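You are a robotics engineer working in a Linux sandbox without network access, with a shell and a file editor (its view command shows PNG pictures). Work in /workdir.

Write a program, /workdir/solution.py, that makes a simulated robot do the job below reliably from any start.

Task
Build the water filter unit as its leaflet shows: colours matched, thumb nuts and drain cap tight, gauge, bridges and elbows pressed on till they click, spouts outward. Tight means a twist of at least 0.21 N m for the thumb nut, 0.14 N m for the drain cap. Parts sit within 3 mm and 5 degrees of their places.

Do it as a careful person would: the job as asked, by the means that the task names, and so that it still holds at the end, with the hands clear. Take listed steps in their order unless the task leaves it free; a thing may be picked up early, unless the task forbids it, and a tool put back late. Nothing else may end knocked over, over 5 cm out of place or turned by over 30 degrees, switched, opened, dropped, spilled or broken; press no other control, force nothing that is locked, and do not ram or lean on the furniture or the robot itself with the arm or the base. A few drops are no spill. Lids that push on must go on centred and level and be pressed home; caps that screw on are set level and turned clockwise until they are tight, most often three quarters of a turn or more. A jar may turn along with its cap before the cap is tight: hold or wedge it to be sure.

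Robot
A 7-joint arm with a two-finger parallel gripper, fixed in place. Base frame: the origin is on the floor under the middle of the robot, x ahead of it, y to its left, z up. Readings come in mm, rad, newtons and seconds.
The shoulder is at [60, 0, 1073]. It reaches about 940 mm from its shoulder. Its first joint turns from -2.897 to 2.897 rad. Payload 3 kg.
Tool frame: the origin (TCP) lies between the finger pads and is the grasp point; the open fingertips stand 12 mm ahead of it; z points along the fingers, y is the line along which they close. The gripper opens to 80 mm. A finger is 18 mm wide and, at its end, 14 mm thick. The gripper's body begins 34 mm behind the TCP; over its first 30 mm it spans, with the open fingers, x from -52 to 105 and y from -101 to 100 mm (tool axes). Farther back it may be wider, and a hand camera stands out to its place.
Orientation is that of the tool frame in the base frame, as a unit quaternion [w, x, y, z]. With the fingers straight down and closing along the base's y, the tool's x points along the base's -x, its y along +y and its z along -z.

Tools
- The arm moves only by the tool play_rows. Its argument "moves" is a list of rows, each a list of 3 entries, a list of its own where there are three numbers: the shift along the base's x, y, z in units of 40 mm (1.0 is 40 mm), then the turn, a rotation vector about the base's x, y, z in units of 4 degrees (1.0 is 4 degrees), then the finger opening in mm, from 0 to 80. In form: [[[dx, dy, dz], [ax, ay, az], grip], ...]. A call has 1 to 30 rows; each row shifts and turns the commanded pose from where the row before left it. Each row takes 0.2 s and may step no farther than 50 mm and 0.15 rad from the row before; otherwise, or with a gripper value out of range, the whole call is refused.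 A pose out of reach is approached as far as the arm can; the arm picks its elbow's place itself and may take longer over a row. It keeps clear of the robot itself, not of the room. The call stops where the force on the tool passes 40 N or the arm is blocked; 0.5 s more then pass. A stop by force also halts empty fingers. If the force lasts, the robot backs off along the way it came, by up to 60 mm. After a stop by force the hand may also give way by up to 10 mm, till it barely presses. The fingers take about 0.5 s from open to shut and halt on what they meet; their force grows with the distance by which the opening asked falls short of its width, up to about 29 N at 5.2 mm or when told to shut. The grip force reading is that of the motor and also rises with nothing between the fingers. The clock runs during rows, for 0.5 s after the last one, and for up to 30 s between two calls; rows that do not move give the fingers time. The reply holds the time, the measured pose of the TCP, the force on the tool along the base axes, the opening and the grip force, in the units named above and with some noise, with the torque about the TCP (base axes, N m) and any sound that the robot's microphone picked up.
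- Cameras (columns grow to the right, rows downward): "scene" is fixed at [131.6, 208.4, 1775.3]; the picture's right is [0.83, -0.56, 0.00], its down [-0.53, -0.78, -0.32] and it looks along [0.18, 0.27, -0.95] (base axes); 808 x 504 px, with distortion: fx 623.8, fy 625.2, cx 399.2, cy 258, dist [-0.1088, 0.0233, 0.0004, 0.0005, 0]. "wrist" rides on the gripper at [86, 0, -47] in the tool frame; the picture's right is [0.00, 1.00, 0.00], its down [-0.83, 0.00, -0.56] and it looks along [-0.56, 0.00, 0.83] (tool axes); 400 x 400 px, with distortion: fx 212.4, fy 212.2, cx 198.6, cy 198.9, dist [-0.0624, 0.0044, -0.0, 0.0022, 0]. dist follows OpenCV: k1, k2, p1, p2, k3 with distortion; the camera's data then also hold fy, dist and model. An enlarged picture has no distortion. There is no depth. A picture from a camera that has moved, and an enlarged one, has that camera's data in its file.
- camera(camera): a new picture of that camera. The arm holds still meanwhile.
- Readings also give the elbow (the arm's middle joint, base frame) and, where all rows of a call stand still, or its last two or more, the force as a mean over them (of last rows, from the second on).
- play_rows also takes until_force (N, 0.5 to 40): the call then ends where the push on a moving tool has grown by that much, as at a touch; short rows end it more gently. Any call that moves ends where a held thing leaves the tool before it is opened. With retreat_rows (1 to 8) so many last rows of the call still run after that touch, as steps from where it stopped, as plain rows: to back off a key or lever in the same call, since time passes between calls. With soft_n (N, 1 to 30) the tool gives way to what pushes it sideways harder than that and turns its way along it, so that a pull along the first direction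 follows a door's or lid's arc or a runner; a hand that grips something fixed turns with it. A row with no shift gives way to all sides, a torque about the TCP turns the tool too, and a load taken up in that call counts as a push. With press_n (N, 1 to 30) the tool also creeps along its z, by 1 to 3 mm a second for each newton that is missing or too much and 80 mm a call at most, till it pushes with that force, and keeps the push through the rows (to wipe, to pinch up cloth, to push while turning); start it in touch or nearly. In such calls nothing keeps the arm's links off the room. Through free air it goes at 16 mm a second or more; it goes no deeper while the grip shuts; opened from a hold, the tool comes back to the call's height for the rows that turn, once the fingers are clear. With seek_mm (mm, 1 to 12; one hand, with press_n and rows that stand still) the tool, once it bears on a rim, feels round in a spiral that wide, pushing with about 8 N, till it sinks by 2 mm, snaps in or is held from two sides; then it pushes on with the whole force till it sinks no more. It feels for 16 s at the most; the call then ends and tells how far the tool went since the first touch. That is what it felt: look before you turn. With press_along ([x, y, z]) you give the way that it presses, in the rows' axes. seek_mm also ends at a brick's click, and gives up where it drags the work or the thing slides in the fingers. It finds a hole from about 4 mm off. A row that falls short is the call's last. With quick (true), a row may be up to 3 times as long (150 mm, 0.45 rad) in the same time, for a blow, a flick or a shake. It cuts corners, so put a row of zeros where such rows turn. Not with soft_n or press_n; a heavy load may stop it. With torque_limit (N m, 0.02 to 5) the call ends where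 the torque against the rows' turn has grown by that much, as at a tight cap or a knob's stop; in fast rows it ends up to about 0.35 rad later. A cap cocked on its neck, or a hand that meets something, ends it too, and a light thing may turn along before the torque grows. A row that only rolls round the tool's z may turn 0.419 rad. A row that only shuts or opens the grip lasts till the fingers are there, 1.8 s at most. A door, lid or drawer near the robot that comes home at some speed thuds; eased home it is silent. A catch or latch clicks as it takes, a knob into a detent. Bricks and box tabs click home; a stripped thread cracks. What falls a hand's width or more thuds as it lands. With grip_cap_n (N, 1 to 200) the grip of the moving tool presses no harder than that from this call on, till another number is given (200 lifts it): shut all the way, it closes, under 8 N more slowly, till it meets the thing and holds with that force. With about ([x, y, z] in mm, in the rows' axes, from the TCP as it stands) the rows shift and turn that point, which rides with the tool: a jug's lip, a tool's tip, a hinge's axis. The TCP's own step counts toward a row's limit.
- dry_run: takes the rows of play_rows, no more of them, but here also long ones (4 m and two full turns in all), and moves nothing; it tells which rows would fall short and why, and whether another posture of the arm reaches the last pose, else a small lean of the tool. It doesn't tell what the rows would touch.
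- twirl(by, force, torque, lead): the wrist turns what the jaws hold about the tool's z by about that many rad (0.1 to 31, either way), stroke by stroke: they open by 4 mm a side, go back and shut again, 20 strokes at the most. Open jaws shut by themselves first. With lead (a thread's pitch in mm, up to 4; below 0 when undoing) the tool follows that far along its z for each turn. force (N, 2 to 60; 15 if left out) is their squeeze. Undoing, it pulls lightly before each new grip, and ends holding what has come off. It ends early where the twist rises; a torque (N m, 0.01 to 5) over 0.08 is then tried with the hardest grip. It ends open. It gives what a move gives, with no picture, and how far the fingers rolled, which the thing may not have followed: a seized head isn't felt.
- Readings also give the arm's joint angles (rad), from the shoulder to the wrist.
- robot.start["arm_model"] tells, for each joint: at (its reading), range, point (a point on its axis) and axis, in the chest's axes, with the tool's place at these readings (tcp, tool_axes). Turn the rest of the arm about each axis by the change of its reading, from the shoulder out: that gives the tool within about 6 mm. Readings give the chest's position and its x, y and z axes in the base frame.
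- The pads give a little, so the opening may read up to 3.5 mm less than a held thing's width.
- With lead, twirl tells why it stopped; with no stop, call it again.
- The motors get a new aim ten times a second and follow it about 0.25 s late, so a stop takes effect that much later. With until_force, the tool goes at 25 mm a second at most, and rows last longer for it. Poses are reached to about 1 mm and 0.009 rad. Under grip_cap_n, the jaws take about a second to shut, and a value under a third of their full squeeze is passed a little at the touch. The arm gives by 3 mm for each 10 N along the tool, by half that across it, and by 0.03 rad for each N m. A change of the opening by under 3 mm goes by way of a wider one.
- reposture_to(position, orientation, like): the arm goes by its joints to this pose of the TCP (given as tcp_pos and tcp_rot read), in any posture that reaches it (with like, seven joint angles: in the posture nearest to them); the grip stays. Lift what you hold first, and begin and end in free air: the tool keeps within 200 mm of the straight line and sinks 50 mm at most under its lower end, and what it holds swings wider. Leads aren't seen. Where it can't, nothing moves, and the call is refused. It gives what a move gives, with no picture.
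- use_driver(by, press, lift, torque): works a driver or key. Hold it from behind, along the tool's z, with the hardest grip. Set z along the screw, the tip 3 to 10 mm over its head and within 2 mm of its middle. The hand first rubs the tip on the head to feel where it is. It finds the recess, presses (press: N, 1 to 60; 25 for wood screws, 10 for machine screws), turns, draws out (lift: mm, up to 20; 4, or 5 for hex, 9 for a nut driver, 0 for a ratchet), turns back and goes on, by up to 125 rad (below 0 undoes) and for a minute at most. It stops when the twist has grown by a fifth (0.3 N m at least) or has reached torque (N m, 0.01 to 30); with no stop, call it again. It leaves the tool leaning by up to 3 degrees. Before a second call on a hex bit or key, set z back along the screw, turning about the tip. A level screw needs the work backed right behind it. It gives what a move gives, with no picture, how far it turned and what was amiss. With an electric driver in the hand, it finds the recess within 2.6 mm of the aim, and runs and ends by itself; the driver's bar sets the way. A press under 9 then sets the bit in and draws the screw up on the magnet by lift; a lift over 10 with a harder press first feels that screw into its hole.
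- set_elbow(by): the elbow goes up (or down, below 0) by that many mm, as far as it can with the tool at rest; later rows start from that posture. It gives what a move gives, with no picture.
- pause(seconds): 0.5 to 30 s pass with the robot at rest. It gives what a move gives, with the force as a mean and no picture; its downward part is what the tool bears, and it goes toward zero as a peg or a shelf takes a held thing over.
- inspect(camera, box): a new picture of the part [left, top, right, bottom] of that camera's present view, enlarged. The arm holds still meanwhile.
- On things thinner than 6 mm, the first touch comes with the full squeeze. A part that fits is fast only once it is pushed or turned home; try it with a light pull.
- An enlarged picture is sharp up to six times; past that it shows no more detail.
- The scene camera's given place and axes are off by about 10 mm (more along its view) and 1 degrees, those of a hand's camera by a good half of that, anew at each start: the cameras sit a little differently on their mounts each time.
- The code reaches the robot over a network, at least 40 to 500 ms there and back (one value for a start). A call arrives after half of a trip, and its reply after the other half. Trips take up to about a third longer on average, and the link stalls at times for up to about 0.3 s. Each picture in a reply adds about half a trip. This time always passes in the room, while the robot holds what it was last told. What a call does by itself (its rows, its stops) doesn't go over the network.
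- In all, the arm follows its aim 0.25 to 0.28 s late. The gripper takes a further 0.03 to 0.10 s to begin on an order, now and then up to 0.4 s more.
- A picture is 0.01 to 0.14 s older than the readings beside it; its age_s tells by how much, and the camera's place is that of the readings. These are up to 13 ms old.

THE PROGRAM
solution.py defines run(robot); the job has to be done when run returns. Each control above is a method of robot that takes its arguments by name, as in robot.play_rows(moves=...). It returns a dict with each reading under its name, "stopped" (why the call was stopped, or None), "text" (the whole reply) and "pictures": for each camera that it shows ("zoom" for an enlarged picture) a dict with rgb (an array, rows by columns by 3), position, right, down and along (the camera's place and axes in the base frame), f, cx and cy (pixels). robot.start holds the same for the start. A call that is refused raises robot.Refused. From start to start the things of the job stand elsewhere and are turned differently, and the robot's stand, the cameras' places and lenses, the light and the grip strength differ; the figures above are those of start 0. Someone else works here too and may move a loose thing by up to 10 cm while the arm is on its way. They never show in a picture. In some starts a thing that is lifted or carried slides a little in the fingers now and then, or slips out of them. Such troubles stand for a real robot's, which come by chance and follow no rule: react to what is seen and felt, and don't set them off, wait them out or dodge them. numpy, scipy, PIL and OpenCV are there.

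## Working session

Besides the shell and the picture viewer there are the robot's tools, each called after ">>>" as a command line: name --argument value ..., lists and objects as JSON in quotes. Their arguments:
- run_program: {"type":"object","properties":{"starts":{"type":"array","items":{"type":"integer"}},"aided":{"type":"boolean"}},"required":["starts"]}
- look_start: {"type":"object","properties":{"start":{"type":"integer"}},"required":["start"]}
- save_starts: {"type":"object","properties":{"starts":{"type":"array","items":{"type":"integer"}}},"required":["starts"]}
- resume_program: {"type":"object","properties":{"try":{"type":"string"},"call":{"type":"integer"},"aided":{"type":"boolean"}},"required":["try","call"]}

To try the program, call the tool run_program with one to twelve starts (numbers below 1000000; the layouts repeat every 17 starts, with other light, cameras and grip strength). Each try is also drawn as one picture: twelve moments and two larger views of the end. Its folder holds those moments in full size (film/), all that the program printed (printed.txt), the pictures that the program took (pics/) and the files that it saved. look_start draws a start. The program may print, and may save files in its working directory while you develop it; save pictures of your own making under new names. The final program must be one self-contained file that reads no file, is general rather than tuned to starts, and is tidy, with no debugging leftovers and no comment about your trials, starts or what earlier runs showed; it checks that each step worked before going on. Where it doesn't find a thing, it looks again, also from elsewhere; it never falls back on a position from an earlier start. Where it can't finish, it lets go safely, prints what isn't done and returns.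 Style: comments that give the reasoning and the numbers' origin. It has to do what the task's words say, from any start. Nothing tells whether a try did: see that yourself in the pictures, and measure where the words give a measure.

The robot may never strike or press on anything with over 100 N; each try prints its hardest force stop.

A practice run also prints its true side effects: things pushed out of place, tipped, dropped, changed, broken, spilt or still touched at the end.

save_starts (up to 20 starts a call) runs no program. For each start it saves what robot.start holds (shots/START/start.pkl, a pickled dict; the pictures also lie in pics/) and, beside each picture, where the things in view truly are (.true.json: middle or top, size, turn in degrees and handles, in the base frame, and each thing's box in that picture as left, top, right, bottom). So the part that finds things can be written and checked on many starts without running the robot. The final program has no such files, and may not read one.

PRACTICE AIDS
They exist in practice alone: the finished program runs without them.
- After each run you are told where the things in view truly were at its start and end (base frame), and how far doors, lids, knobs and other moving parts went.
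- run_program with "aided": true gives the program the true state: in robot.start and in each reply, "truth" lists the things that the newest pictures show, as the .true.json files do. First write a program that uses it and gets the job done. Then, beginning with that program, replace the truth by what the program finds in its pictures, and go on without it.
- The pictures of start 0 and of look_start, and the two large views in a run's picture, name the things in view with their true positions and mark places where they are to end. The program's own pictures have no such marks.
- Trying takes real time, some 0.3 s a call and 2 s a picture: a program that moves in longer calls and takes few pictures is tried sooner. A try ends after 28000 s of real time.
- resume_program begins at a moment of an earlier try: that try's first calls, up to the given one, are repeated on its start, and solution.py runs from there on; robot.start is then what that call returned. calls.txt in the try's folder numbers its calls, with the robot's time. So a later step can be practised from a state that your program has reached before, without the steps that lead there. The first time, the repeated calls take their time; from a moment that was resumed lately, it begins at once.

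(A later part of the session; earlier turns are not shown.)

```bash
cd /workdir && cat src/70_scout.py src/80_job.py
```

```text
# ---------------------------------------------------------------- getting to know the bench

class Scout:
    """Finds the base, the parts and whatever else is in the way."""

    def __init__(self, eyes, pilot):
        self.eyes, self.pilot, self.arm, self.bench = eyes, pilot, pilot.arm, pilot.bench
        self.last_seen = []  # the places of parts that have gone missing

    def look_down_on(self, point, height, yaws=(0,), leans=(-15, -25, -5, 5)):
        """Brings the hand to that height over the bench, its camera looking at the point.

        Yaws count in degrees from the arm's own direction; the first that can be reached is taken.
        """
        return self.pilot.visit([
            self.eyes.pose_for(point, hand_axes(self.pilot.bearing(point) + yaw * DEG, lean * DEG),
                               self.bench.level + height) for yaw, lean in itertools.product(yaws, leans)])

    def locate_base(self):
        """The scene camera shows roughly where the base is, unless the arm is in its way."""
        views = [View(picture) for picture in self.eyes.robot.start["pictures"].values()]
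        for view in views:
            view.balance()
        self.arm.fingers(80)
        self.arm.rise(max(self.bench.level + 350 - self.arm.pose.p[2], 0))
        ahead = self.pilot.bearing(self.arm.pose.p)
        for swing in (0, -60, 60, -100, 100):
            if swing:
                yaw = ahead + swing * DEG
                spot = Pose.flat(*self.pilot.chain.shoulder[:2], self.bench.level + 400, yaw)([380, 0, 0])
                self.pilot.visit([Pose(spot, hand_axes(yaw))])
                views = [self.eyes.scene(), self.eyes.wide()]
            pose = find_base(views, self.bench.level)
            if pose and self.look_down_on(pose.p, 350):
                view = self.eyes.wide()
                view.balance()
                self.eyes.gain = view.gain
                pose = find_base([view], self.bench.level)
                if pose:
                    self.bench.base.pose = pose
                    return
        raise Setback("the base was not found")

    def calibrate(self):
        """Views from all round, and steep and slanted ones, part the camera's errors from the base's."""
        base, views = self.bench.base.pose, []
        for yaws, leans, height in (((0,), (-34, -25, -15), 315), ((-75, -60), (-10, -20, -30), 315),
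                                    ((0,), (10, 0), 315), ((50,), (-25, -15, -5), 420),
                                    ((100, 80), (0, -12, -25), 315), ((175, 160), (-20, -30, -40), 315)):
            if self.look_down_on(base(LABEL_SPOTS.mean(0)), height, yaws, leans):
                views += [self.eyes.zoom(base(spot), 45) for spot in LABEL_SPOTS]
        self.bench.base.pose = self.eyes.calibrate(views, base)

    def check_base(self):
        """Measures the base's place anew from its labels, wherever it has got to."""
        bench = self.bench
        for yaws in ((0, -40, 40), (60, -60, 0)):
            self.look_down_on(bench.base.pose(LABEL_SPOTS.mean(0)), 350, yaws, (-30, -22, -15))
            base = find_base([self.eyes.wide()], bench.level)
            if base:
                near = np.abs(base(LABEL_SPOTS) - bench.base.pose(LABEL_SPOTS)).max() < 3
                base = bench.base.pose if near else Pose((*base.p[:2], bench.level), base.R)
                views = [self.eyes.zoom(base(spot), 30) for spot in LABEL_SPOTS]
                x, share = fit(views, BASE.solids, ("red", "blue"), lambda x: base @ Pose.flat(*x[:2], 0, x[2]),
                               np.zeros(3), np.array([5, 5, 0.04]), (5, 3, 1.5, 1), bench.hiders([bench.base]))
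                if share > 0.6:
                    return bench.move_base(base @ Pose.flat(*x[:2], 0, x[2]))
        raise Setback("the base isn't where it was")

    def survey(self, yaws=(0,)):
        """Pictures the bench all round the base, and finds the missing parts and the furniture."""
        bench, groups = self.bench, []
        for aim in ((-290, 130), (-300, -80), (0, -100), (230, -80), (230, 150), (130, 330), (0, 150), (-200, 330)):
            if self.look_down_on(bench.base.pose([*aim, 0]), 370, yaws, (-22, -15, -5, 5)):
                first, group = self.arm.pose, [self.eyes.wide()]
                # Two steps at right angles let edges of any direction show their parallax.
                for side in (-1, 1):
                    self.arm.settle(first.shifted(first.R @ [50, side * 35, 0] * [1, 1, 0]), within=4)
                    group.append(self.eyes.wide())
                groups.append(group)
        views = sum(groups, [])
        self.find_missing(views)
        free = Search(views, bench.things()).free
        points = np.vstack([stereo_points(group, bench.level, free[group[0]]) for group in groups])
        bench.furniture = furniture_relief(points, bench.base.pose, bench.columns())
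        bench.area = cv2.convexHull(np.float32([thing.pose.p[:2] for thing in bench.things()]))
        return views

    def missing(self, kind):
        return kind.count - sum(thing.kind is kind for thing in self.bench.things())

    def find_missing(self, views):
        def allowed(place):
            return np.linalg.norm(place - self.bench.base.pose.p) < 520

        for kind in KINDS:
            if self.missing(kind):
                found = Search(views, self.bench.things()).find(kind, self.bench.level, allowed)
                self.bench.loose += [thing for score, thing in found[:self.missing(kind)] if score > SURE]

    def lose(self, thing):
        self.bench.loose.remove(thing)
        self.last_seen.append(thing.pose.p)

    def review(self):
        """Checks that the loose parts round the hand are still where they were."""
        bench, view = self.bench, self.eyes.wide()
        near = [thing for thing in bench.loose if np.linalg.norm((thing.pose.p - view.tool.p)[:2]) < 200]
        scores = {thing: Search([view], bench.things([thing])).score(thing) for thing in near}
        gone = [thing for thing, score in scores.items() if score is not None and score < 0.25]
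        for thing in gone:
            self.lose(thing)
        if gone:
            raise Setback(f"the {gone[0].kind.name} has been moved")

    def pinpoint(self, thing):
        """Measures a loose part's place from close by."""
        view = self.eyes.zoom(thing.pose(thing.kind.corners), 12)
        search = Search([view], self.bench.things([thing]))
        found, share = search.refined(thing, (7, 4, 2, 1))
        if share < 0.45:
            self.lose(thing)
            raise Setback(f"the {thing.kind.name} isn't where it was")
        thing.pose = found.pose

    def look_again(self):
        """Looks for missing parts where they were last seen, and then all over the bench."""
        while self.last_seen:
            place, views = self.last_seen.pop(), []
            for yaws in ((0,), (-70, -40), (70, 40)):
                if any(map(self.missing, KINDS)) and self.look_down_on(place, 280, yaws):
                    views.append(self.eyes.wide())
                    if views[1:]:
                        self.find_missing(views)
        for yaw in (-50, 50):
            if any(map(self.missing, KINDS)):
                self.survey((yaw, yaw / 2, 0))

    def socket_colours(self, views):
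        """The cartridges' colours from IN to OUT; black is the socket that shows none of the others."""
        around = np.arange(24) * np.pi / 12
        rim = np.column_stack([25 * np.cos(around), 25 * np.sin(around), np.full(24, SOCKET_TOP)])
        votes = {}
        for x, colour in itertools.product(SOCKET_XS, CARTRIDGES):
            points = self.bench.base.pose(rim + [x, ROW_Y, 0])
            votes[x, colour] = colour in HUES and sum(
                likeness(view.sample(uv[None]), colour).mean()
                for view in views for uv in [view.project(points)] if view.inside(uv).all())
        colours = max(itertools.permutations(CARTRIDGES),
                      key=lambda order: sum(votes[pair] for pair in zip(SOCKET_XS, order)))
        for socket, colour in zip(SOCKETS, colours):
            socket.colour = colour
        return colours
# ---------------------------------------------------------------- the job

class Job:
    def __init__(self, robot):
        self.arm = Arm(robot)
        self.bench = Bench(self.arm.chain.shoulder)
        self.pilot = Pilot(self.arm, self.bench)
        self.scout, self.planner = Scout(Eyes(robot, self.arm), self.pilot), Planner(self.pilot)
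        self.hand = Hand(self.scout)
        self.fitter = Fitter(self.hand)
        self.steps = None

    def prepare(self):
        self.scout.locate_base()
        self.scout.calibrate()
        self.steps = leaflet(self.scout.socket_colours(self.scout.survey()))

    def advance(self):
        self.scout.look_again()
        move = self.planner.next_move(self.steps)
        if not move:
            raise Setback("no way to go on")
        self.carry_out(move)

    def carry_out(self, move):
        if move.thing is self.bench.base:
            return self.hand.slide(move)
        self.hand.take(move)
        if not move.step:
            return self.hand.set_down(move)
        self.fitter.fit(move)
        self.steps[0].remove(move.step)
        step_done = not self.steps[0]
        self.steps = [group for group in self.steps if group]
        if step_done or move.step.kind.twist:
            self.scout.check_base()

    def recover(self):
        """Empties the hand and looks at what has become of things."""
        arm, hand = self.arm, self.hand
        if hand.held and hand.holds():
            arm.rise(25, 5, until_force=15)
            grip = Grip(hand.held.pose.inv(), hand.width, 0)
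            hand.set_down(next(self.planner.putting_down(hand.held.kind, grip, hand.origin)))
        elif hand.held:
            self.scout.last_seen.append(arm.pose.p)
            hand.held = None
        arm.rise(30, 10)
        self.scout.check_base()

    def work(self):
        for setbacks in range(7):
            try:
                if setbacks:
                    self.recover()
                if self.steps is None:
                    self.prepare()
                while self.steps:
                    self.advance()
                return
            except Setback as setback:
                print("Setback:", setback)


def run(robot):
    Job(robot).work()
```

```bash
cd /workdir && cat src/72_hands.py; cat dev/wrap.py dev/build.sh
```

```text
# ---------------------------------------------------------------- handling the parts

class Hand:
    """Takes a part, keeps track of how it sits in the fingers, and sets it down."""

    def __init__(self, scout):
        self.scout, self.pilot = scout, scout.pilot
        self.arm, self.eyes, self.bench = scout.arm, scout.eyes, scout.bench
        self.held = None    # a Thing, placed in the tool's frame
        self.origin = None  # where it stood
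        self.width, self.looked = 0, None

    @property
    def load(self):
        """Balls round what is held."""
        corners = self.held.pose(self.held.kind.corners) if self.held else np.zeros((0, 3))
        return np.append(corners, np.full((len(corners), 1), 2), 1)

    @property
    def foot(self):
        return self.arm.pose @ self.held.pose

    def holds(self):
        return self.arm.width > self.width - 5

    def come_over(self, tool, q, height):
        """Comes to a pose that much higher than the tool's, or to one over all loose parts."""
        lowest = np.min(self.load[:, :3] @ tool.R[2], initial=-FINGERTIP)
        self.pilot.travel(tool.raised(max(height, self.bench.level + OVERHEAD - tool.p[2] - lowest)), q, self.load)

    def lower(self, goal, q, *settling):
        """Goes down to the goal, feeling for anything in the way."""
        over = Pose((*goal.p[:2], self.arm.pose.p[2]), goal.R)
        if not (self.arm.follow([over, goal.raised(2)], 15, until_force=3.5) and self.arm.settle(goal, q, *settling)):
            raise Setback("something was in the way")

    def grasp(self, move):
        arm, thing, pick = self.arm, move.thing, move.pick
        # Of the poses in which the part looks the same, this is the one that the grip refers to.
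        hold = move.grip.pose @ Pose((0, pick.sweep, 0))
        thing.pose = pick.tool @ hold.inv()
        arm.fingers(pick.opening)
        self.come_over(pick.tool, pick.q, 50)
        self.scout.review()
        if thing.kind is not BASE:
            # The last look is taken with the fingertips just over the part.
            top = thing.pose(thing.kind.corners)[:, 2].max()
            self.lower(pick.tool.raised(max(top - pick.tool.p[2] + 20, 5)), pick.q, 1.5)
            self.scout.pinpoint(thing)
        self.lower(thing.pose @ hold, pick.q, 0.8)
        arm.fingers(0)
        # The pads give by up to 3.5 mm.
        if not -4.5 < arm.width - move.grip.width < 2:
            arm.fingers(pick.opening)
            raise Setback(f"the fingers missed the {thing.kind.name}")
        self.width = arm.width

    def take(self, move):
        arm, thing = self.arm, move.thing
        self.grasp(move)
        arm.rest()
        # Shutting has centred the part between the pads, and squared it with them.
        grip = thing.pose @ move.grip.pose
        side = arm.pose.R[:, 1] * [1, 1, 0]
        twist = rotvec(arm.pose.R @ grip.R.T)[2]
        squared = Pose(grip.p + side * (side @ (arm.pose.p - grip.p)), turn(twist * UP) @ grip.R)
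        self.origin = squared @ move.grip.pose.inv()
        self.bench.loose.remove(thing)
        self.held = Thing(thing.kind, arm.pose.inv() @ self.origin)
        self.looked = self.look((1.5, 1, 0.8))[0]
        # A slow start lets the part settle in the pads.
        if not (arm.rise(10, 5) and self.holds()):
            raise Setback(f"the {thing.kind.name} didn't come up")

    def look(self, reaches):
        """How the part seems to sit: it can slide in the pads' plane and swing about their axis."""
        kind, held = self.held.kind, self.held.pose
        view = self.eyes.zoom(self.foot(kind.corners), 10)

        def pose_of(x):
            return view.tool @ Pose([x[0], 0, x[1]], turn([0, x[2], 0])) @ held

        return fit([view], kind.solids, kind.paints, pose_of, np.zeros(3), np.array([1.5, 1.5, 0.03]),
                   reaches, self.bench.hiders())

    def check_hold(self):
        """Follows a part that has slid; comparing with the first look cancels the model's errors."""
        if not self.holds():
            raise Setback(f"the {self.held.kind.name} slipped out")
        x, share = self.look((4, 2.5, 1.5, 1, 0.8))
        slid = Pose([x[0] - self.looked[0], 0, x[1] - self.looked[1]], turn([0, x[2] - self.looked[2], 0]))
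        if share > 0.7 and np.linalg.norm(slid(self.held.pose.p) - self.held.pose.p) > 1.2:
            self.held.pose = slid @ self.held.pose

    def open(self):
        self.arm.fingers(self.width + RELEASE + 1.5)

    def let_go(self):
        """Opens and rises clear of the part; gives it as it stands."""
        thing, self.held = Thing(self.held.kind, self.foot), None
        self.open()
        top = thing.pose(thing.kind.corners)[:, 2].max()
        self.arm.rise(max(top - self.arm.pose.p[2] + 22, 5), 8)
        return thing

    def set_down(self, move):
        """Stands the held part on the bench."""
        goal, q = move.goal, move.place.q
        self.come_over(move.place.tool, q, 30)
        self.check_hold()
        self.lower(goal.raised(5) @ self.held.pose.inv(), q, 1.5)
        self.arm.rise(-12, 1, until_force=2)
        thing = self.let_go()
        thing.pose = Pose.flat(*thing.pose.p[:2], self.bench.level, thing.pose.yaw)
        self.bench.loose.append(thing)

    def slide(self, move):
        """Slides the base along the bench by one of its sockets."""
        arm, bench = self.arm, self.bench
        self.grasp(move)
        grip = arm.pose.inv() @ bench.base.pose
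        arm.follow([arm.pose.shifted(move.place.tool.p - move.pick.tool.p)], 5, until_force=15)
        pose = arm.pose @ grip
        bench.move_base(Pose.flat(*pose.p[:2], bench.level, pose.yaw))
        self.open()
        arm.rise(40, 10)
        self.scout.check_base()


class Fitter:
    """Puts the held part on its seat and makes it fast."""

    def __init__(self, hand):
        self.hand, self.arm, self.eyes, self.bench, self.pilot = hand, hand.arm, hand.eyes, hand.bench, hand.pilot

    def aim(self, step, seat):
        """The seat as a close look at what carries it shows it."""
        bench, hand = self.bench, self.hand
        host = next(thing for thing in bench.things() if thing.kind is step.host)
        mouth = seat.p + (bench.level + step.mouth - seat.p[2]) * UP
        view = self.eyes.zoom(mouth, 50)

        def shift(x):
            return Pose(mouth) @ Pose.flat(x[0], x[1], 0, x[2]) @ Pose(-mouth)

        x, share = fit([view], host.kind.solids, host.kind.paints, lambda x: shift(x) @ host.pose, np.zeros(3),
                       np.array([1.5, 1.5, 0.003]), (3, 1.5, 0.8, 0.6),
                       bench.hiders([host]) + Thing(step.kind, hand.foot).hiders)
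        if share < 0.33 or np.linalg.norm(x[:2]) > 4:
            raise Setback(f"the {step.kind.name}'s seat isn't where it was")
        return shift(x) @ seat if share > 0.55 else seat

    def fit(self, move):
        hand, step, seat, q = self.hand, move.step, move.goal, move.place.q
        kind, depth = step.kind, step.mouth - step.seat.p[2]
        if kind.twist:
            start, stroke = self.pilot.widest_roll(move.place.tool, q, move.place.opening, max(move.place.cost, 0.5))
            seat, q = seat @ Pose.flat(0, 0, 0, -start), q + start * np.eye(7)[6]
        hand.come_over(seat @ hand.held.pose.inv(), q, depth + 30)
        hand.lower(seat.raised(depth + 28) @ hand.held.pose.inv(), q, 1.5)
        hand.check_hold()
        if kind is not HEAD:
            seat = self.aim(step, seat)
        holes = hand.held.pose(grid({HEAD: POST_XS, BRIDGE: (-16, 16)}.get(kind, 0), 0, 0))
        hand.lower(seat.raised(depth + 3) @ hand.held.pose.inv(), q, 0.6, holes)
        clicks = self.arm.clicks
        self.enter(kind, seat, depth)
        if kind.twist:
            self.screw(kind, seat, q, stroke)
        elif step.clicks:
            self.snap(kind, seat, clicks)
        else:
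            self.push(kind, seat)
        hand.let_go()
        self.bench.fitted.append(Thing(kind, seat))
        if not (kind.twist or step.clicks):
            self.verify(self.bench.fitted[-1])

    def short(self, seat):
        return self.hand.foot.p[2] - seat.p[2]

    def press(self, force, rows, **how):
        self.arm.stand(rows, press_n=force, press_along=[0, 0, -1], **how)
        if not self.hand.holds():
            raise Setback(f"the {self.hand.held.kind.name} slipped out")

    def sink(self, seat):
        """A light press goes by about 2 mm a row; a hard one would go faster, and land with a knock."""
        self.press(4, 5 + int(np.clip(self.short(seat) / 1.7, 0, 25)))

    def enter(self, kind, seat, depth):
        """Gets the part's hole over its peg, or its foot into its socket."""
        self.sink(seat)
        for _ in range(2):
            if self.short(seat) > depth - 3.5:
                self.press(6 if kind.twist else 9, 10, seek_mm=4)
        if self.short(seat) > depth - 3:
            raise Setback(f"the {kind.name} didn't find its seat")

    def push(self, kind, seat):
        for force in (7, 7, 10, 13, 16):
            self.press(force, 7)
            if self.short(seat) < 1.5:
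                return
        if self.short(seat) > 5:
            raise Setback(f"the {kind.name} stuck {self.short(seat):.0f} mm over its seat")

    def snap(self, kind, seat, clicks):
        """A firm push follows the click, and grows while there is none."""
        for force in (9, 13, 18):
            self.press(force, 7)
            if self.arm.clicks > clicks:
                return
        # The click may have been missed: a part that is fast resists a light pull.
        if self.short(seat) > 2 or self.arm.rise(3, 0.5, until_force=self.arm.state["force"][2] + 4):
            raise Setback(f"the {kind.name} didn't click")

    def verify(self, thing):
        """Parts that neither click nor get tight are seen to sit on their seats."""
        kind, seat = thing.kind, thing.pose
        view = self.eyes.zoom(seat(kind.corners), 12)
        x, share = fit([view], kind.solids, kind.paints, seat.shifted, np.zeros(3),
                       np.array([0.7, 0.7, 5]), (4, 2, 1, 0.8), self.bench.hiders([thing]))
        if share < 0.42 or x[2] > 3:
            raise Setback(f"the {kind.name} doesn't sit on its seat")

    def roll(self, axis, angle, pace, **how):
        """Turns the hand clockwise about the upright through axis, by pace rad a row."""
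        tool, rows = self.arm.pose, int(abs(angle) / pace) + 1
        return self.arm.follow([Pose(axis) @ Pose.flat(0, 0, 0, -angle * (i + 1) / rows) @ Pose(-axis) @ tool
                                for i in range(rows)], **how)

    def screw(self, kind, seat, q, stroke):
        arm, hand = self.arm, self.hand
        regrip = Pose(seat.p + (kind.grips[0] + 1) * UP, (seat @ hand.held.pose.inv()).R)

        def turned():
            # The last joint does most of the roll, so it tells which turn the hand is in.
            rolled = arm.q[6] - q[6]
            return rolled + wrap(rotvec(regrip.R @ arm.pose.R.T)[2] - rolled)

        # A nut takes six turns, the cap three.
        for _ in range(int(18 * np.pi / stroke) + 3):
            free = self.roll(seat.p, stroke - turned(), 0.13, press_n=2, torque_limit=0.1)
            if not free and self.tighten(kind, seat, stroke - turned()):
                return
            hand.open()
            self.roll(seat.p, -turned(), 0.13)
            arm.settle(regrip, q, 1)
            arm.fingers(0)
            if not hand.holds():
                raise Setback(f"the {kind.name} came off its thread")
        raise Setback(f"the {kind.name} didn't get tight")

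    def tighten(self, kind, seat, room):
        """Turns on in small steps till the twist is well over the one asked for."""
        twists = [0]
        for _ in range(int(min(room, 60 * DEG) / (2.5 * DEG))):
            self.roll(seat.p, 2.5 * DEG, 1.3 * DEG)
            twists.append(self.arm.state["torque"][2] / kind.twist)
            # Readings scatter by 0.03 N m; from about 0.4 N m on, the base turns along.
            if twists[-1] > 2 or min(twists[-2:]) > 1.4:
                return True
        # A weak grip slips before that.
        return len(twists) > 12 and np.median(twists[-9:]) > 1.15
# ======== development wrapper (never part of the final file)
import pickle as _pickle, traceback as _tb, time as _time, sys as _sys, os as _os, glob as _glob
np.set_printoptions(precision=2, suppress=True, linewidth=170)
DEV = {'calls': [], 'fits': [], 'marks': []}
_KN = {k.name: k for k in KINDS + [BASE]}
_print, _out = print, open('dev.txt', 'w')
def print(*a, **k):
    if a and re.match('Setback|Not done|Done|\ncpu|\nCRASH', str(a[0])):
        _print('[%d]' % _n(), *[str(x).strip() for x in a]); _print('\n**[%d]' % _n(), *a, file=_out, flush=True, end='')
    else: _print(*a, **k, file=_out, flush=True)
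def _v(a, n=1): return '(' + ','.join('%.*f' % (n, x) for x in a) + ')'
def _n(): return len(DEV['calls']) - 1
class _Spy:
    def __init__(s, robot):
        s._r = robot; s.start = robot.start; s.Refused = robot.Refused
        s._log('start', {}, robot.start)
    def _log(s, name, kw, r):
        r = dict(r)
        if r.get('pictures'):
            r['pictures'] = {k: {**p, 'rgb': cv2.imencode('.png', np.ascontiguousarray(p['rgb']))[1]} for k, p in r['pictures'].items()}
        f = _sys._getframe(2); where = []
        while f and len(where) < 9:
            where.append(f.f_code.co_name); f = f.f_back
        DEV['calls'].append((name, kw, r, where))
    def __getattr__(s, name):
        def f(**kw):
            try: r = getattr(s._r, name)(**kw)
            except s.Refused as e:
                print('   REFUSED', name, str(e)[:200]); DEV['calls'].append((name, kw, {'refused': str(e)}, [])); raise
            s._log(name, kw, r)
            notes = [l for l in r['text'].split('\n') if re.search('heard|leant|blocked|left the|slid', l) and 'as far along' not in l and l != 'heard: snap']
            if 'seek_mm' in kw: print(' SEEK', end='')
            if r.get('stopped') and not re.search('as much as was asked|amount asked|it sank and bears', r['stopped']): notes.append(r['stopped'])
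            if notes: print(' !![%d %s]' % (_n(), name[:6]), *[n[:110] for n in dict.fromkeys(notes)], end='')
            return r
        return f
_fit0 = fit
def fit(views, solids, paints, pose_of, start, prior, *a, **k):
    x, share = _fit0(views, solids, paints, pose_of, start, prior, *a, **k)
    f = _sys._getframe(1); who = f.f_code.co_name; up = f.f_back.f_code.co_name
    if len(views) <= 2 and up != 'find':
        hid = a[1] if len(a) > 1 else ()
        try: P, N, C = outline(views[0], placed(solids, pose_of(x)) + views[0].near(np.vstack([s.points for s in placed(solids, pose_of(x))]), list(hid) + views[0].hiders, 20), paints); uv = views[0].project(P)
        except Exception: uv = np.zeros((0, 2))
        tag = {'refined': 'pin', 'look': 'hold', 'check_base': 'base', 'verify': 'ver'}.get(who, who)
        DEV['fits'].append((_n(), tag, x, share, uv))
        print(' %s%s%.2f' % (tag, _v(x if tag == 'ver' else list(x[:2]) + [a for a in x[2:] / DEG if abs(a) > .25]), share), end='')
        job = DEV['job']; T = DEV['calls'][-1][2].get('truth')
        if tag == 'hold' and T:
            k = job.hand.held.kind; mid = job.hand.foot((k.corners.min(0) + k.corners.max(0)) / 2)
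            t = min(T, key=lambda t: np.linalg.norm(t['centre'] - mid) + 99 * (k.name.split()[-1] not in t['name'])); d = job.arm.pose.R.T @ (t['centre'] - mid)
            if 40 > np.linalg.norm(d) and (np.linalg.norm(d) > 2.2 or t['tilt'] > 1): print(' TRUE%s t%s' % (_v(d), t['tilt']), end='')
    return x, share
def _state(job):
    b, e, p = job.bench, job.scout.eyes, job.planner
    T = lambda t: (t.kind.name, t.pose.p, t.pose.R)
    colours = job.__dict__.get('_colours')
    return dict(base=T(b.base), loose=[T(t) for t in b.loose], fitted=[T(t) for t in b.fitted], area=b.area,
                furniture=(b.furniture.frame.p, b.furniture.frame.R, b.furniture.tops), home=p.home and T(p.home),
                eyes=dict(fix=e.fix, offset=e.offset, gain=e.gain), mount=(e.mount.p, e.mount.R), lens=DEV['lens'], start=DEV['start'],
                steps=[[(s.kind.name, s.seat.p, s.seat.R, s.mouth, s.host.name) for s in g] for g in job.steps], time=job.arm.state['time_s'], call=_n(), q=job.arm.q)
def _restore(job, D):
    b, e = job.bench, job.scout.eyes
    T = lambda t: Thing(_KN[t[0]], Pose(t[1], t[2]))
    b.base, b.loose, b.fitted, b.area = T(D['base']), [T(t) for t in D['loose']], [T(t) for t in D['fitted']], D['area']
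    b.furniture = Relief(Pose(*D['furniture'][:2]), D['furniture'][2]); job.planner.home = D['home'] and T(D['home'])
    for sock, c in zip(SOCKETS, ('orange', 'black', 'teal', 'green')): sock.colour = c
    e.__dict__.update(D['eyes']); e.mount = Pose(*D['mount'])
    job.steps = [[Step(_KN[k], Pose(p, R), m, _KN[h]) for k, p, R, m, h in g] for g in D['steps']]
_advance, _carry, _init = Job.advance, Job.carry_out, Job.__init__
def _advance2(job):
    DEV['marks'].append(_state(job)); _advance(job)
def _carry2(job, m):
    Bi = job.bench.base.pose.inv()
    print('\n#%d %s%s%s c%.1f L%d s%.1f%s' % (_n(), m.thing.kind.name, _v(Bi(m.thing.pose.p)[:2], 0), '' if m.step else '>' + _v(Bi(m.goal.p)[:2], 0), m.cost, 180.5 - m.pick.tool.tilt / DEG, m.pick.q[2], ' SW' * bool(m.pick.sweep)), end='')
    DEV['move'] = m; _carry(job, m)
def _init2(job, robot):
    found = None
    if robot.start['time_s'] > 0:
        files = _glob.glob('/workdir/dev/resume.pkl'); pass
        found = min(_pickle.load(open(files[0], 'rb')), key=lambda D: np.abs(D['q'] - robot.start['joint angles']).max())
        print('mark', found['call'], np.abs(found['q'] - robot.start['joint angles']).max())
        robot.start = {**robot.start, 'pictures': {'wrist': found['lens']}, 'arm_model': found['start']['arm_model']}
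    DEV['lens'] = robot.start['pictures']['wrist']; DEV['start'] = {k: v for k, v in robot.start.items() if k not in ('pictures', 'truth')}
    _init(job, robot); DEV['job'] = job
    if found: _restore(job, found); DEV['survey'] = found['eyes']
Job.advance, Job.carry_out, Job.__init__ = _advance2, _carry2, _init2
_tighten, _let_go, _look = Fitter.tighten, Hand.let_go, Hand.look
def _let_go2(h):
    m = DEV['move']
    if m.step and 'fit' == _sys._getframe(1).f_code.co_name: print(' end%s' % _v(h.bench.base.pose.R.T @ (h.foot.p - _sys._getframe(1).f_locals['seat'].p)), end='')
    return _let_go(h)
def _look2(h, *a):
    T = lambda t: (t.kind.name, t.pose.p, t.pose.R)
    r = _look(h, *a); DEV.setdefault('holds', []).append((_n(), T(h.held), [T(t) for t in h.bench.things()], _sys._getframe(1).f_code.co_name)); return r
Hand.let_go, Hand.look = _let_go2, _look2
def _tighten2(f, *a):
    n = _n(); r = _tighten(f, *a)
    print(' T%s%s' % (_v([c[2]['torque'][2] * 100 for c in DEV['calls'][n:] if 'torque' in c[2]], 0), r), end=''); return r
Fitter.tighten = _tighten2
_run = run
def run(robot):
    t0 = _time.process_time()
    try: _run(_Spy(robot))
    except Exception: print('\nCRASH ' + ' < '.join('%s:%d' % (f.name, f.lineno) for f in _tb.extract_tb(_sys.exc_info()[2])[::-1][:6]), repr(_sys.exc_info()[1]))
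    finally:
        DEV.pop('move', 0); job = DEV.pop('job'); e = job.scout.eyes; DEV['survey'] = dict(fix=e.fix, offset=e.offset, gain=e.gain, base=(job.bench.base.pose.p, job.bench.base.pose.R))
        _pickle.dump(DEV['marks'], open('marks.pkl', 'wb'))
        _pickle.dump(DEV, open('log.pkl', 'wb')); print('\ncpu %.0f s, calls %d, pictures %d' % (_time.process_time() - t0, len(DEV['calls']), sum(bool(c[2].get('pictures')) for c in DEV['calls'])))
#!/bin/bash
# build.sh [dev files...]: concatenates src/*.py (and the given dev files) into solution.py
cd /workdir; python3 - "$@" <<'PY'
import glob,sys
open('solution.py','w').write('\n\n\n'.join(open(f).read().strip('\n') for f in sorted(glob.glob('src/*.py'))+sys.argv[1:])+'\n')
PY
python3 -m py_compile solution.py && wc -l solution.py
```

```bash
cd /workdir; ls runs | tail -30; ls dev; for f in dev/cl.py dev/ov.py dev/rt.py dev/rs.py dev/ed.py dev/tq.py; do echo "== $f"; cat $f; done
```

```text
017_start3
017_start4
017_start5
018_start10
018_start11
018_start12
018_start13
018_start14
018_start15
018_start16
018_start6
018_start7
018_start8
018_start9
019_start3
020_start3
021_start3
022_start3
023_start1
023_start13
023_start14
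023_start3
024_start0
024_start2
024_start4
024_start5
024_start6
024_start7
024_start8
024_start9
armview.py
bias.py
build.sh
c2.py
cal0.py
cal1.py
cl.py
cs.py
dg.py
ed.py
ev.py
exp2.py
exp_common.py
fa.py
fb.py
fd.py
ff.py
fing.py
fix0.pkl
fix1.pkl
geo1.py
geo2.py
hd.py
hp.py
ih.py
ik.py
lay.png
lay.py
lay0.pkl
lay1.pkl
lay10.pkl
lay11.pkl
lay12.pkl
lay13.pkl
lay14.pkl
lay15.pkl
lay16.pkl
lay2.pkl
lay3.pkl
lay4.pkl
lay5.pkl
lay6.pkl
lay7.pkl
lay8.pkl
lay9.pkl
lib.py
lt.py
m0.png
m1.png
m2.png
map.py
mk.sh
mont.py
ov.py
pl.py
pm.py
pts0.npy
pts1.npy
pts10.npy
pts11.npy
pts12.npy
pts13.npy
pts14.npy
pts15.npy
pts16.npy
pts2.npy
pts3.npy
pts4.npy
pts5.npy
pts6.npy
pts7.npy
pts8.npy
pts9.npy
pv.py
rect.py
resume.pkl
rs.py
rt.py
sh.py
sh2.py
st.py
sv.py
t.png
t1.png
tile.py
tq.py
tri.py
tri2.py
wrap.py
== dev/cl.py
# cl.py run from to : lists the calls of a run
exec(open('/workdir/dev/lib.py').read())
L=getlog(sys.argv[1]+'*'*('start' not in sys.argv[1])); a,b=int(sys.argv[2]),int(sys.argv[3]) if len(sys.argv)>3 else None
B=Pose(*L['survey']['base']); Bi=B.inv()
for i,(name,kw,r,where) in list(enumerate(L['calls']))[a:b]:
    if 'tcp_pos' not in r: print(i,name,where[:2] or r); continue
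    if name=='pause' and '-p' not in sys.argv: continue
    k={x:y for x,y in kw.items() if x not in('moves','position','orientation','like','press_along')}
    mv='%dr %s g%.0f'%(len(kw['moves']),(B.R.T@np.sum([m[0] for m in kw['moves']],0)*40).round(1),kw['moves'][-1][2]) if 'moves' in kw else ''
    print(i,'%.0fs'%r['time_s'],name[:6],'<'.join(w for w in where if w not in('call','play','<genexpr>','follow'))[:24],mv,k or '','->',Bi(r['tcp_pos']).round(1),'F',(B.R.T@r['force']).round(1),'Tz',r['torque'][2],'w',r['width'],(r['stopped'] or '')[:40])
    if '-t' in sys.argv: print(r['text'])
== dev/ov.py
# ov.py run [regex] [from] [to] [size]: overlays of the single-view fits
exec(open('/workdir/dev/lib.py').read())
L=getlog(sys.argv[1]+'*'*('start' not in sys.argv[1])); pat=sys.argv[2] if len(sys.argv)>2 else '.'
a,b=(int(sys.argv[3]),int(sys.argv[4])) if len(sys.argv)>4 else (0,10**6); size=int(sys.argv[5]) if len(sys.argv)>5 else 300
ims=[]
for n,tag,x,share,uv in L['fits']:
    if not(a<=n<=b and re.search(pat,tag)): continue
    i=max(i for i in range(n+1) if L['calls'][i][2].get('pictures'))
    p=unpack(list(L['calls'][i][2]['pictures'].values())[0]); im=p['rgb'][...,::-1]; k=size/im.shape[0]
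    im=cv2.resize(im,None,fx=k,fy=k,interpolation=cv2.INTER_AREA)
    for u in uv: cv2.circle(im,tuple(int(round(((c+.5)*k-.5)*16)) for c in u),12,(255,0,255),-1,cv2.LINE_AA,4)
    cv2.putText(im,'%d %s %.2f'%(n,tag,share),(3,14),0,.5,(0,255,255),1); ims.append(im)
tile(ims,min(len(ims),1500//size)); print(len(ims))
== dev/rt.py
exec(open('/workdir/dev/lib.py').read())
class R:
    def __init__(s,st): s.start=st
def restore(run,k=-1):
    D=pickle.load(open(f'/workdir/runs/{run}/marks.pkl','rb'))[k]
    L=getlog(run); st={}
    for c in L['calls'][:D['call']+1]:
        if 'tcp_pos' in c[2]: st=c[2]
    arm=Arm(R({**D['start'],**st})); b=Bench(arm.chain.shoulder)
    T=lambda t: Thing(KN[t[0]],Pose(t[1],t[2]))
    b.base,b.loose,b.fitted,b.area=T(D['base']),[T(t) for t in D['loose']],[T(t) for t in D['fitted']],D['area']
    b.furniture=Relief(Pose(*D['furniture'][:2]),D['furniture'][2])
    steps=[[Step(KN[k],Pose(p,R_),m,KN[h]) for k,p,R_,m,h in g] for g in D['steps']]
    P=Planner(Pilot(arm,b)); P.home=D['home'] and T(D['home'])
    return D,b,P,steps
if __name__=='__main__':
    D,b,P,steps=restore('019_start3'); print(D['call'])
    m=P.next_move(steps); pi=P.pilot
    print(m.thing.kind.name,m.pick.tool.p,m.pick.q,pi.arm.pose.p,pi.arm.q)
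    start=pi.arm.pose; goal=m.pick.tool; columns=b.columns()
    for h in np.arange(160,520,20):
        tops=[Pose((*p.p[:2],b.level+h),p.R) for p in (start,goal)]
        ends,reached=pi.chain.solve(*stacked(tops),[pi.arm.q,m.pick.q])
        path=np.linspace(*ends,40); balls=pi.balls(path,48)
        print(h,reached,pi.room(balls,columns,40).min(),pi.room(balls,columns,40)[[0,-1]],(balls[...,2]-balls[...,3]).min()-b.level,ends[1])
== dev/rs.py
# rs.py run: makes that run's checkpoints the ones to resume from, and lists their call numbers
import pickle,glob,sys,shutil
d=glob.glob('/workdir/runs/%s*'%sys.argv[1])[0]; shutil.copy(d+'/marks.pkl','/workdir/dev/resume.pkl')
n=len(pickle.load(open(d+'/log.pkl','rb'))['calls'])-1; total=int(open(d+'/calls.txt').read().strip().split('\n')[-1].split()[0])
print(d,'offset',total-n,[(D['call'],D['call']+total-n) for D in pickle.load(open(d+'/marks.pkl','rb'))])
== dev/ed.py
def sub(f,a,b,n=1):
    f='/workdir/src/'+f if '/' not in f else f
    s=open(f).read(); assert a in s,(f,a); open(f,'w').write(s.replace(a,b,n))
def between(f,a,b,new):
    f='/workdir/src/'+f if '/' not in f else f
    s=open(f).read(); i=s.index(a); j=s.index(b,i) if b else len(s); open(f,'w').write(s[:i]+new+s[j:])
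== dev/tq.py
exec(open('/workdir/dev/lib.py').read())
for run in sys.argv[1:]:
    L=getlog(run); C=L['calls']; prev=None; line=''
    for i,(name,kw,r,where) in enumerate(C):
        if 'tcp_pos' not in r: continue
        if 'screw' in where and 'roll' in where and kw['moves'][0][2]==0:
            d=(r['joint angles'][6]-prev['joint angles'][6])/DEG; want=-np.sum([m[1][2] for m in kw['moves']])*4
            if 'tighten' in where: line+=' %.0f:%.0f'%(d,r['torque'][2]*100)
            else: line+=' |%.0f%s:%.0f'%(d,'/%.0f'%want*bool(r['stopped']),r['torque'][2]*100)
        if 'let_go' in where and line: print(run,i,line,'z%.1f'%(prev['tcp_pos'][2]-740),'grip',prev['grasp_force']); line=''
        prev=r
```

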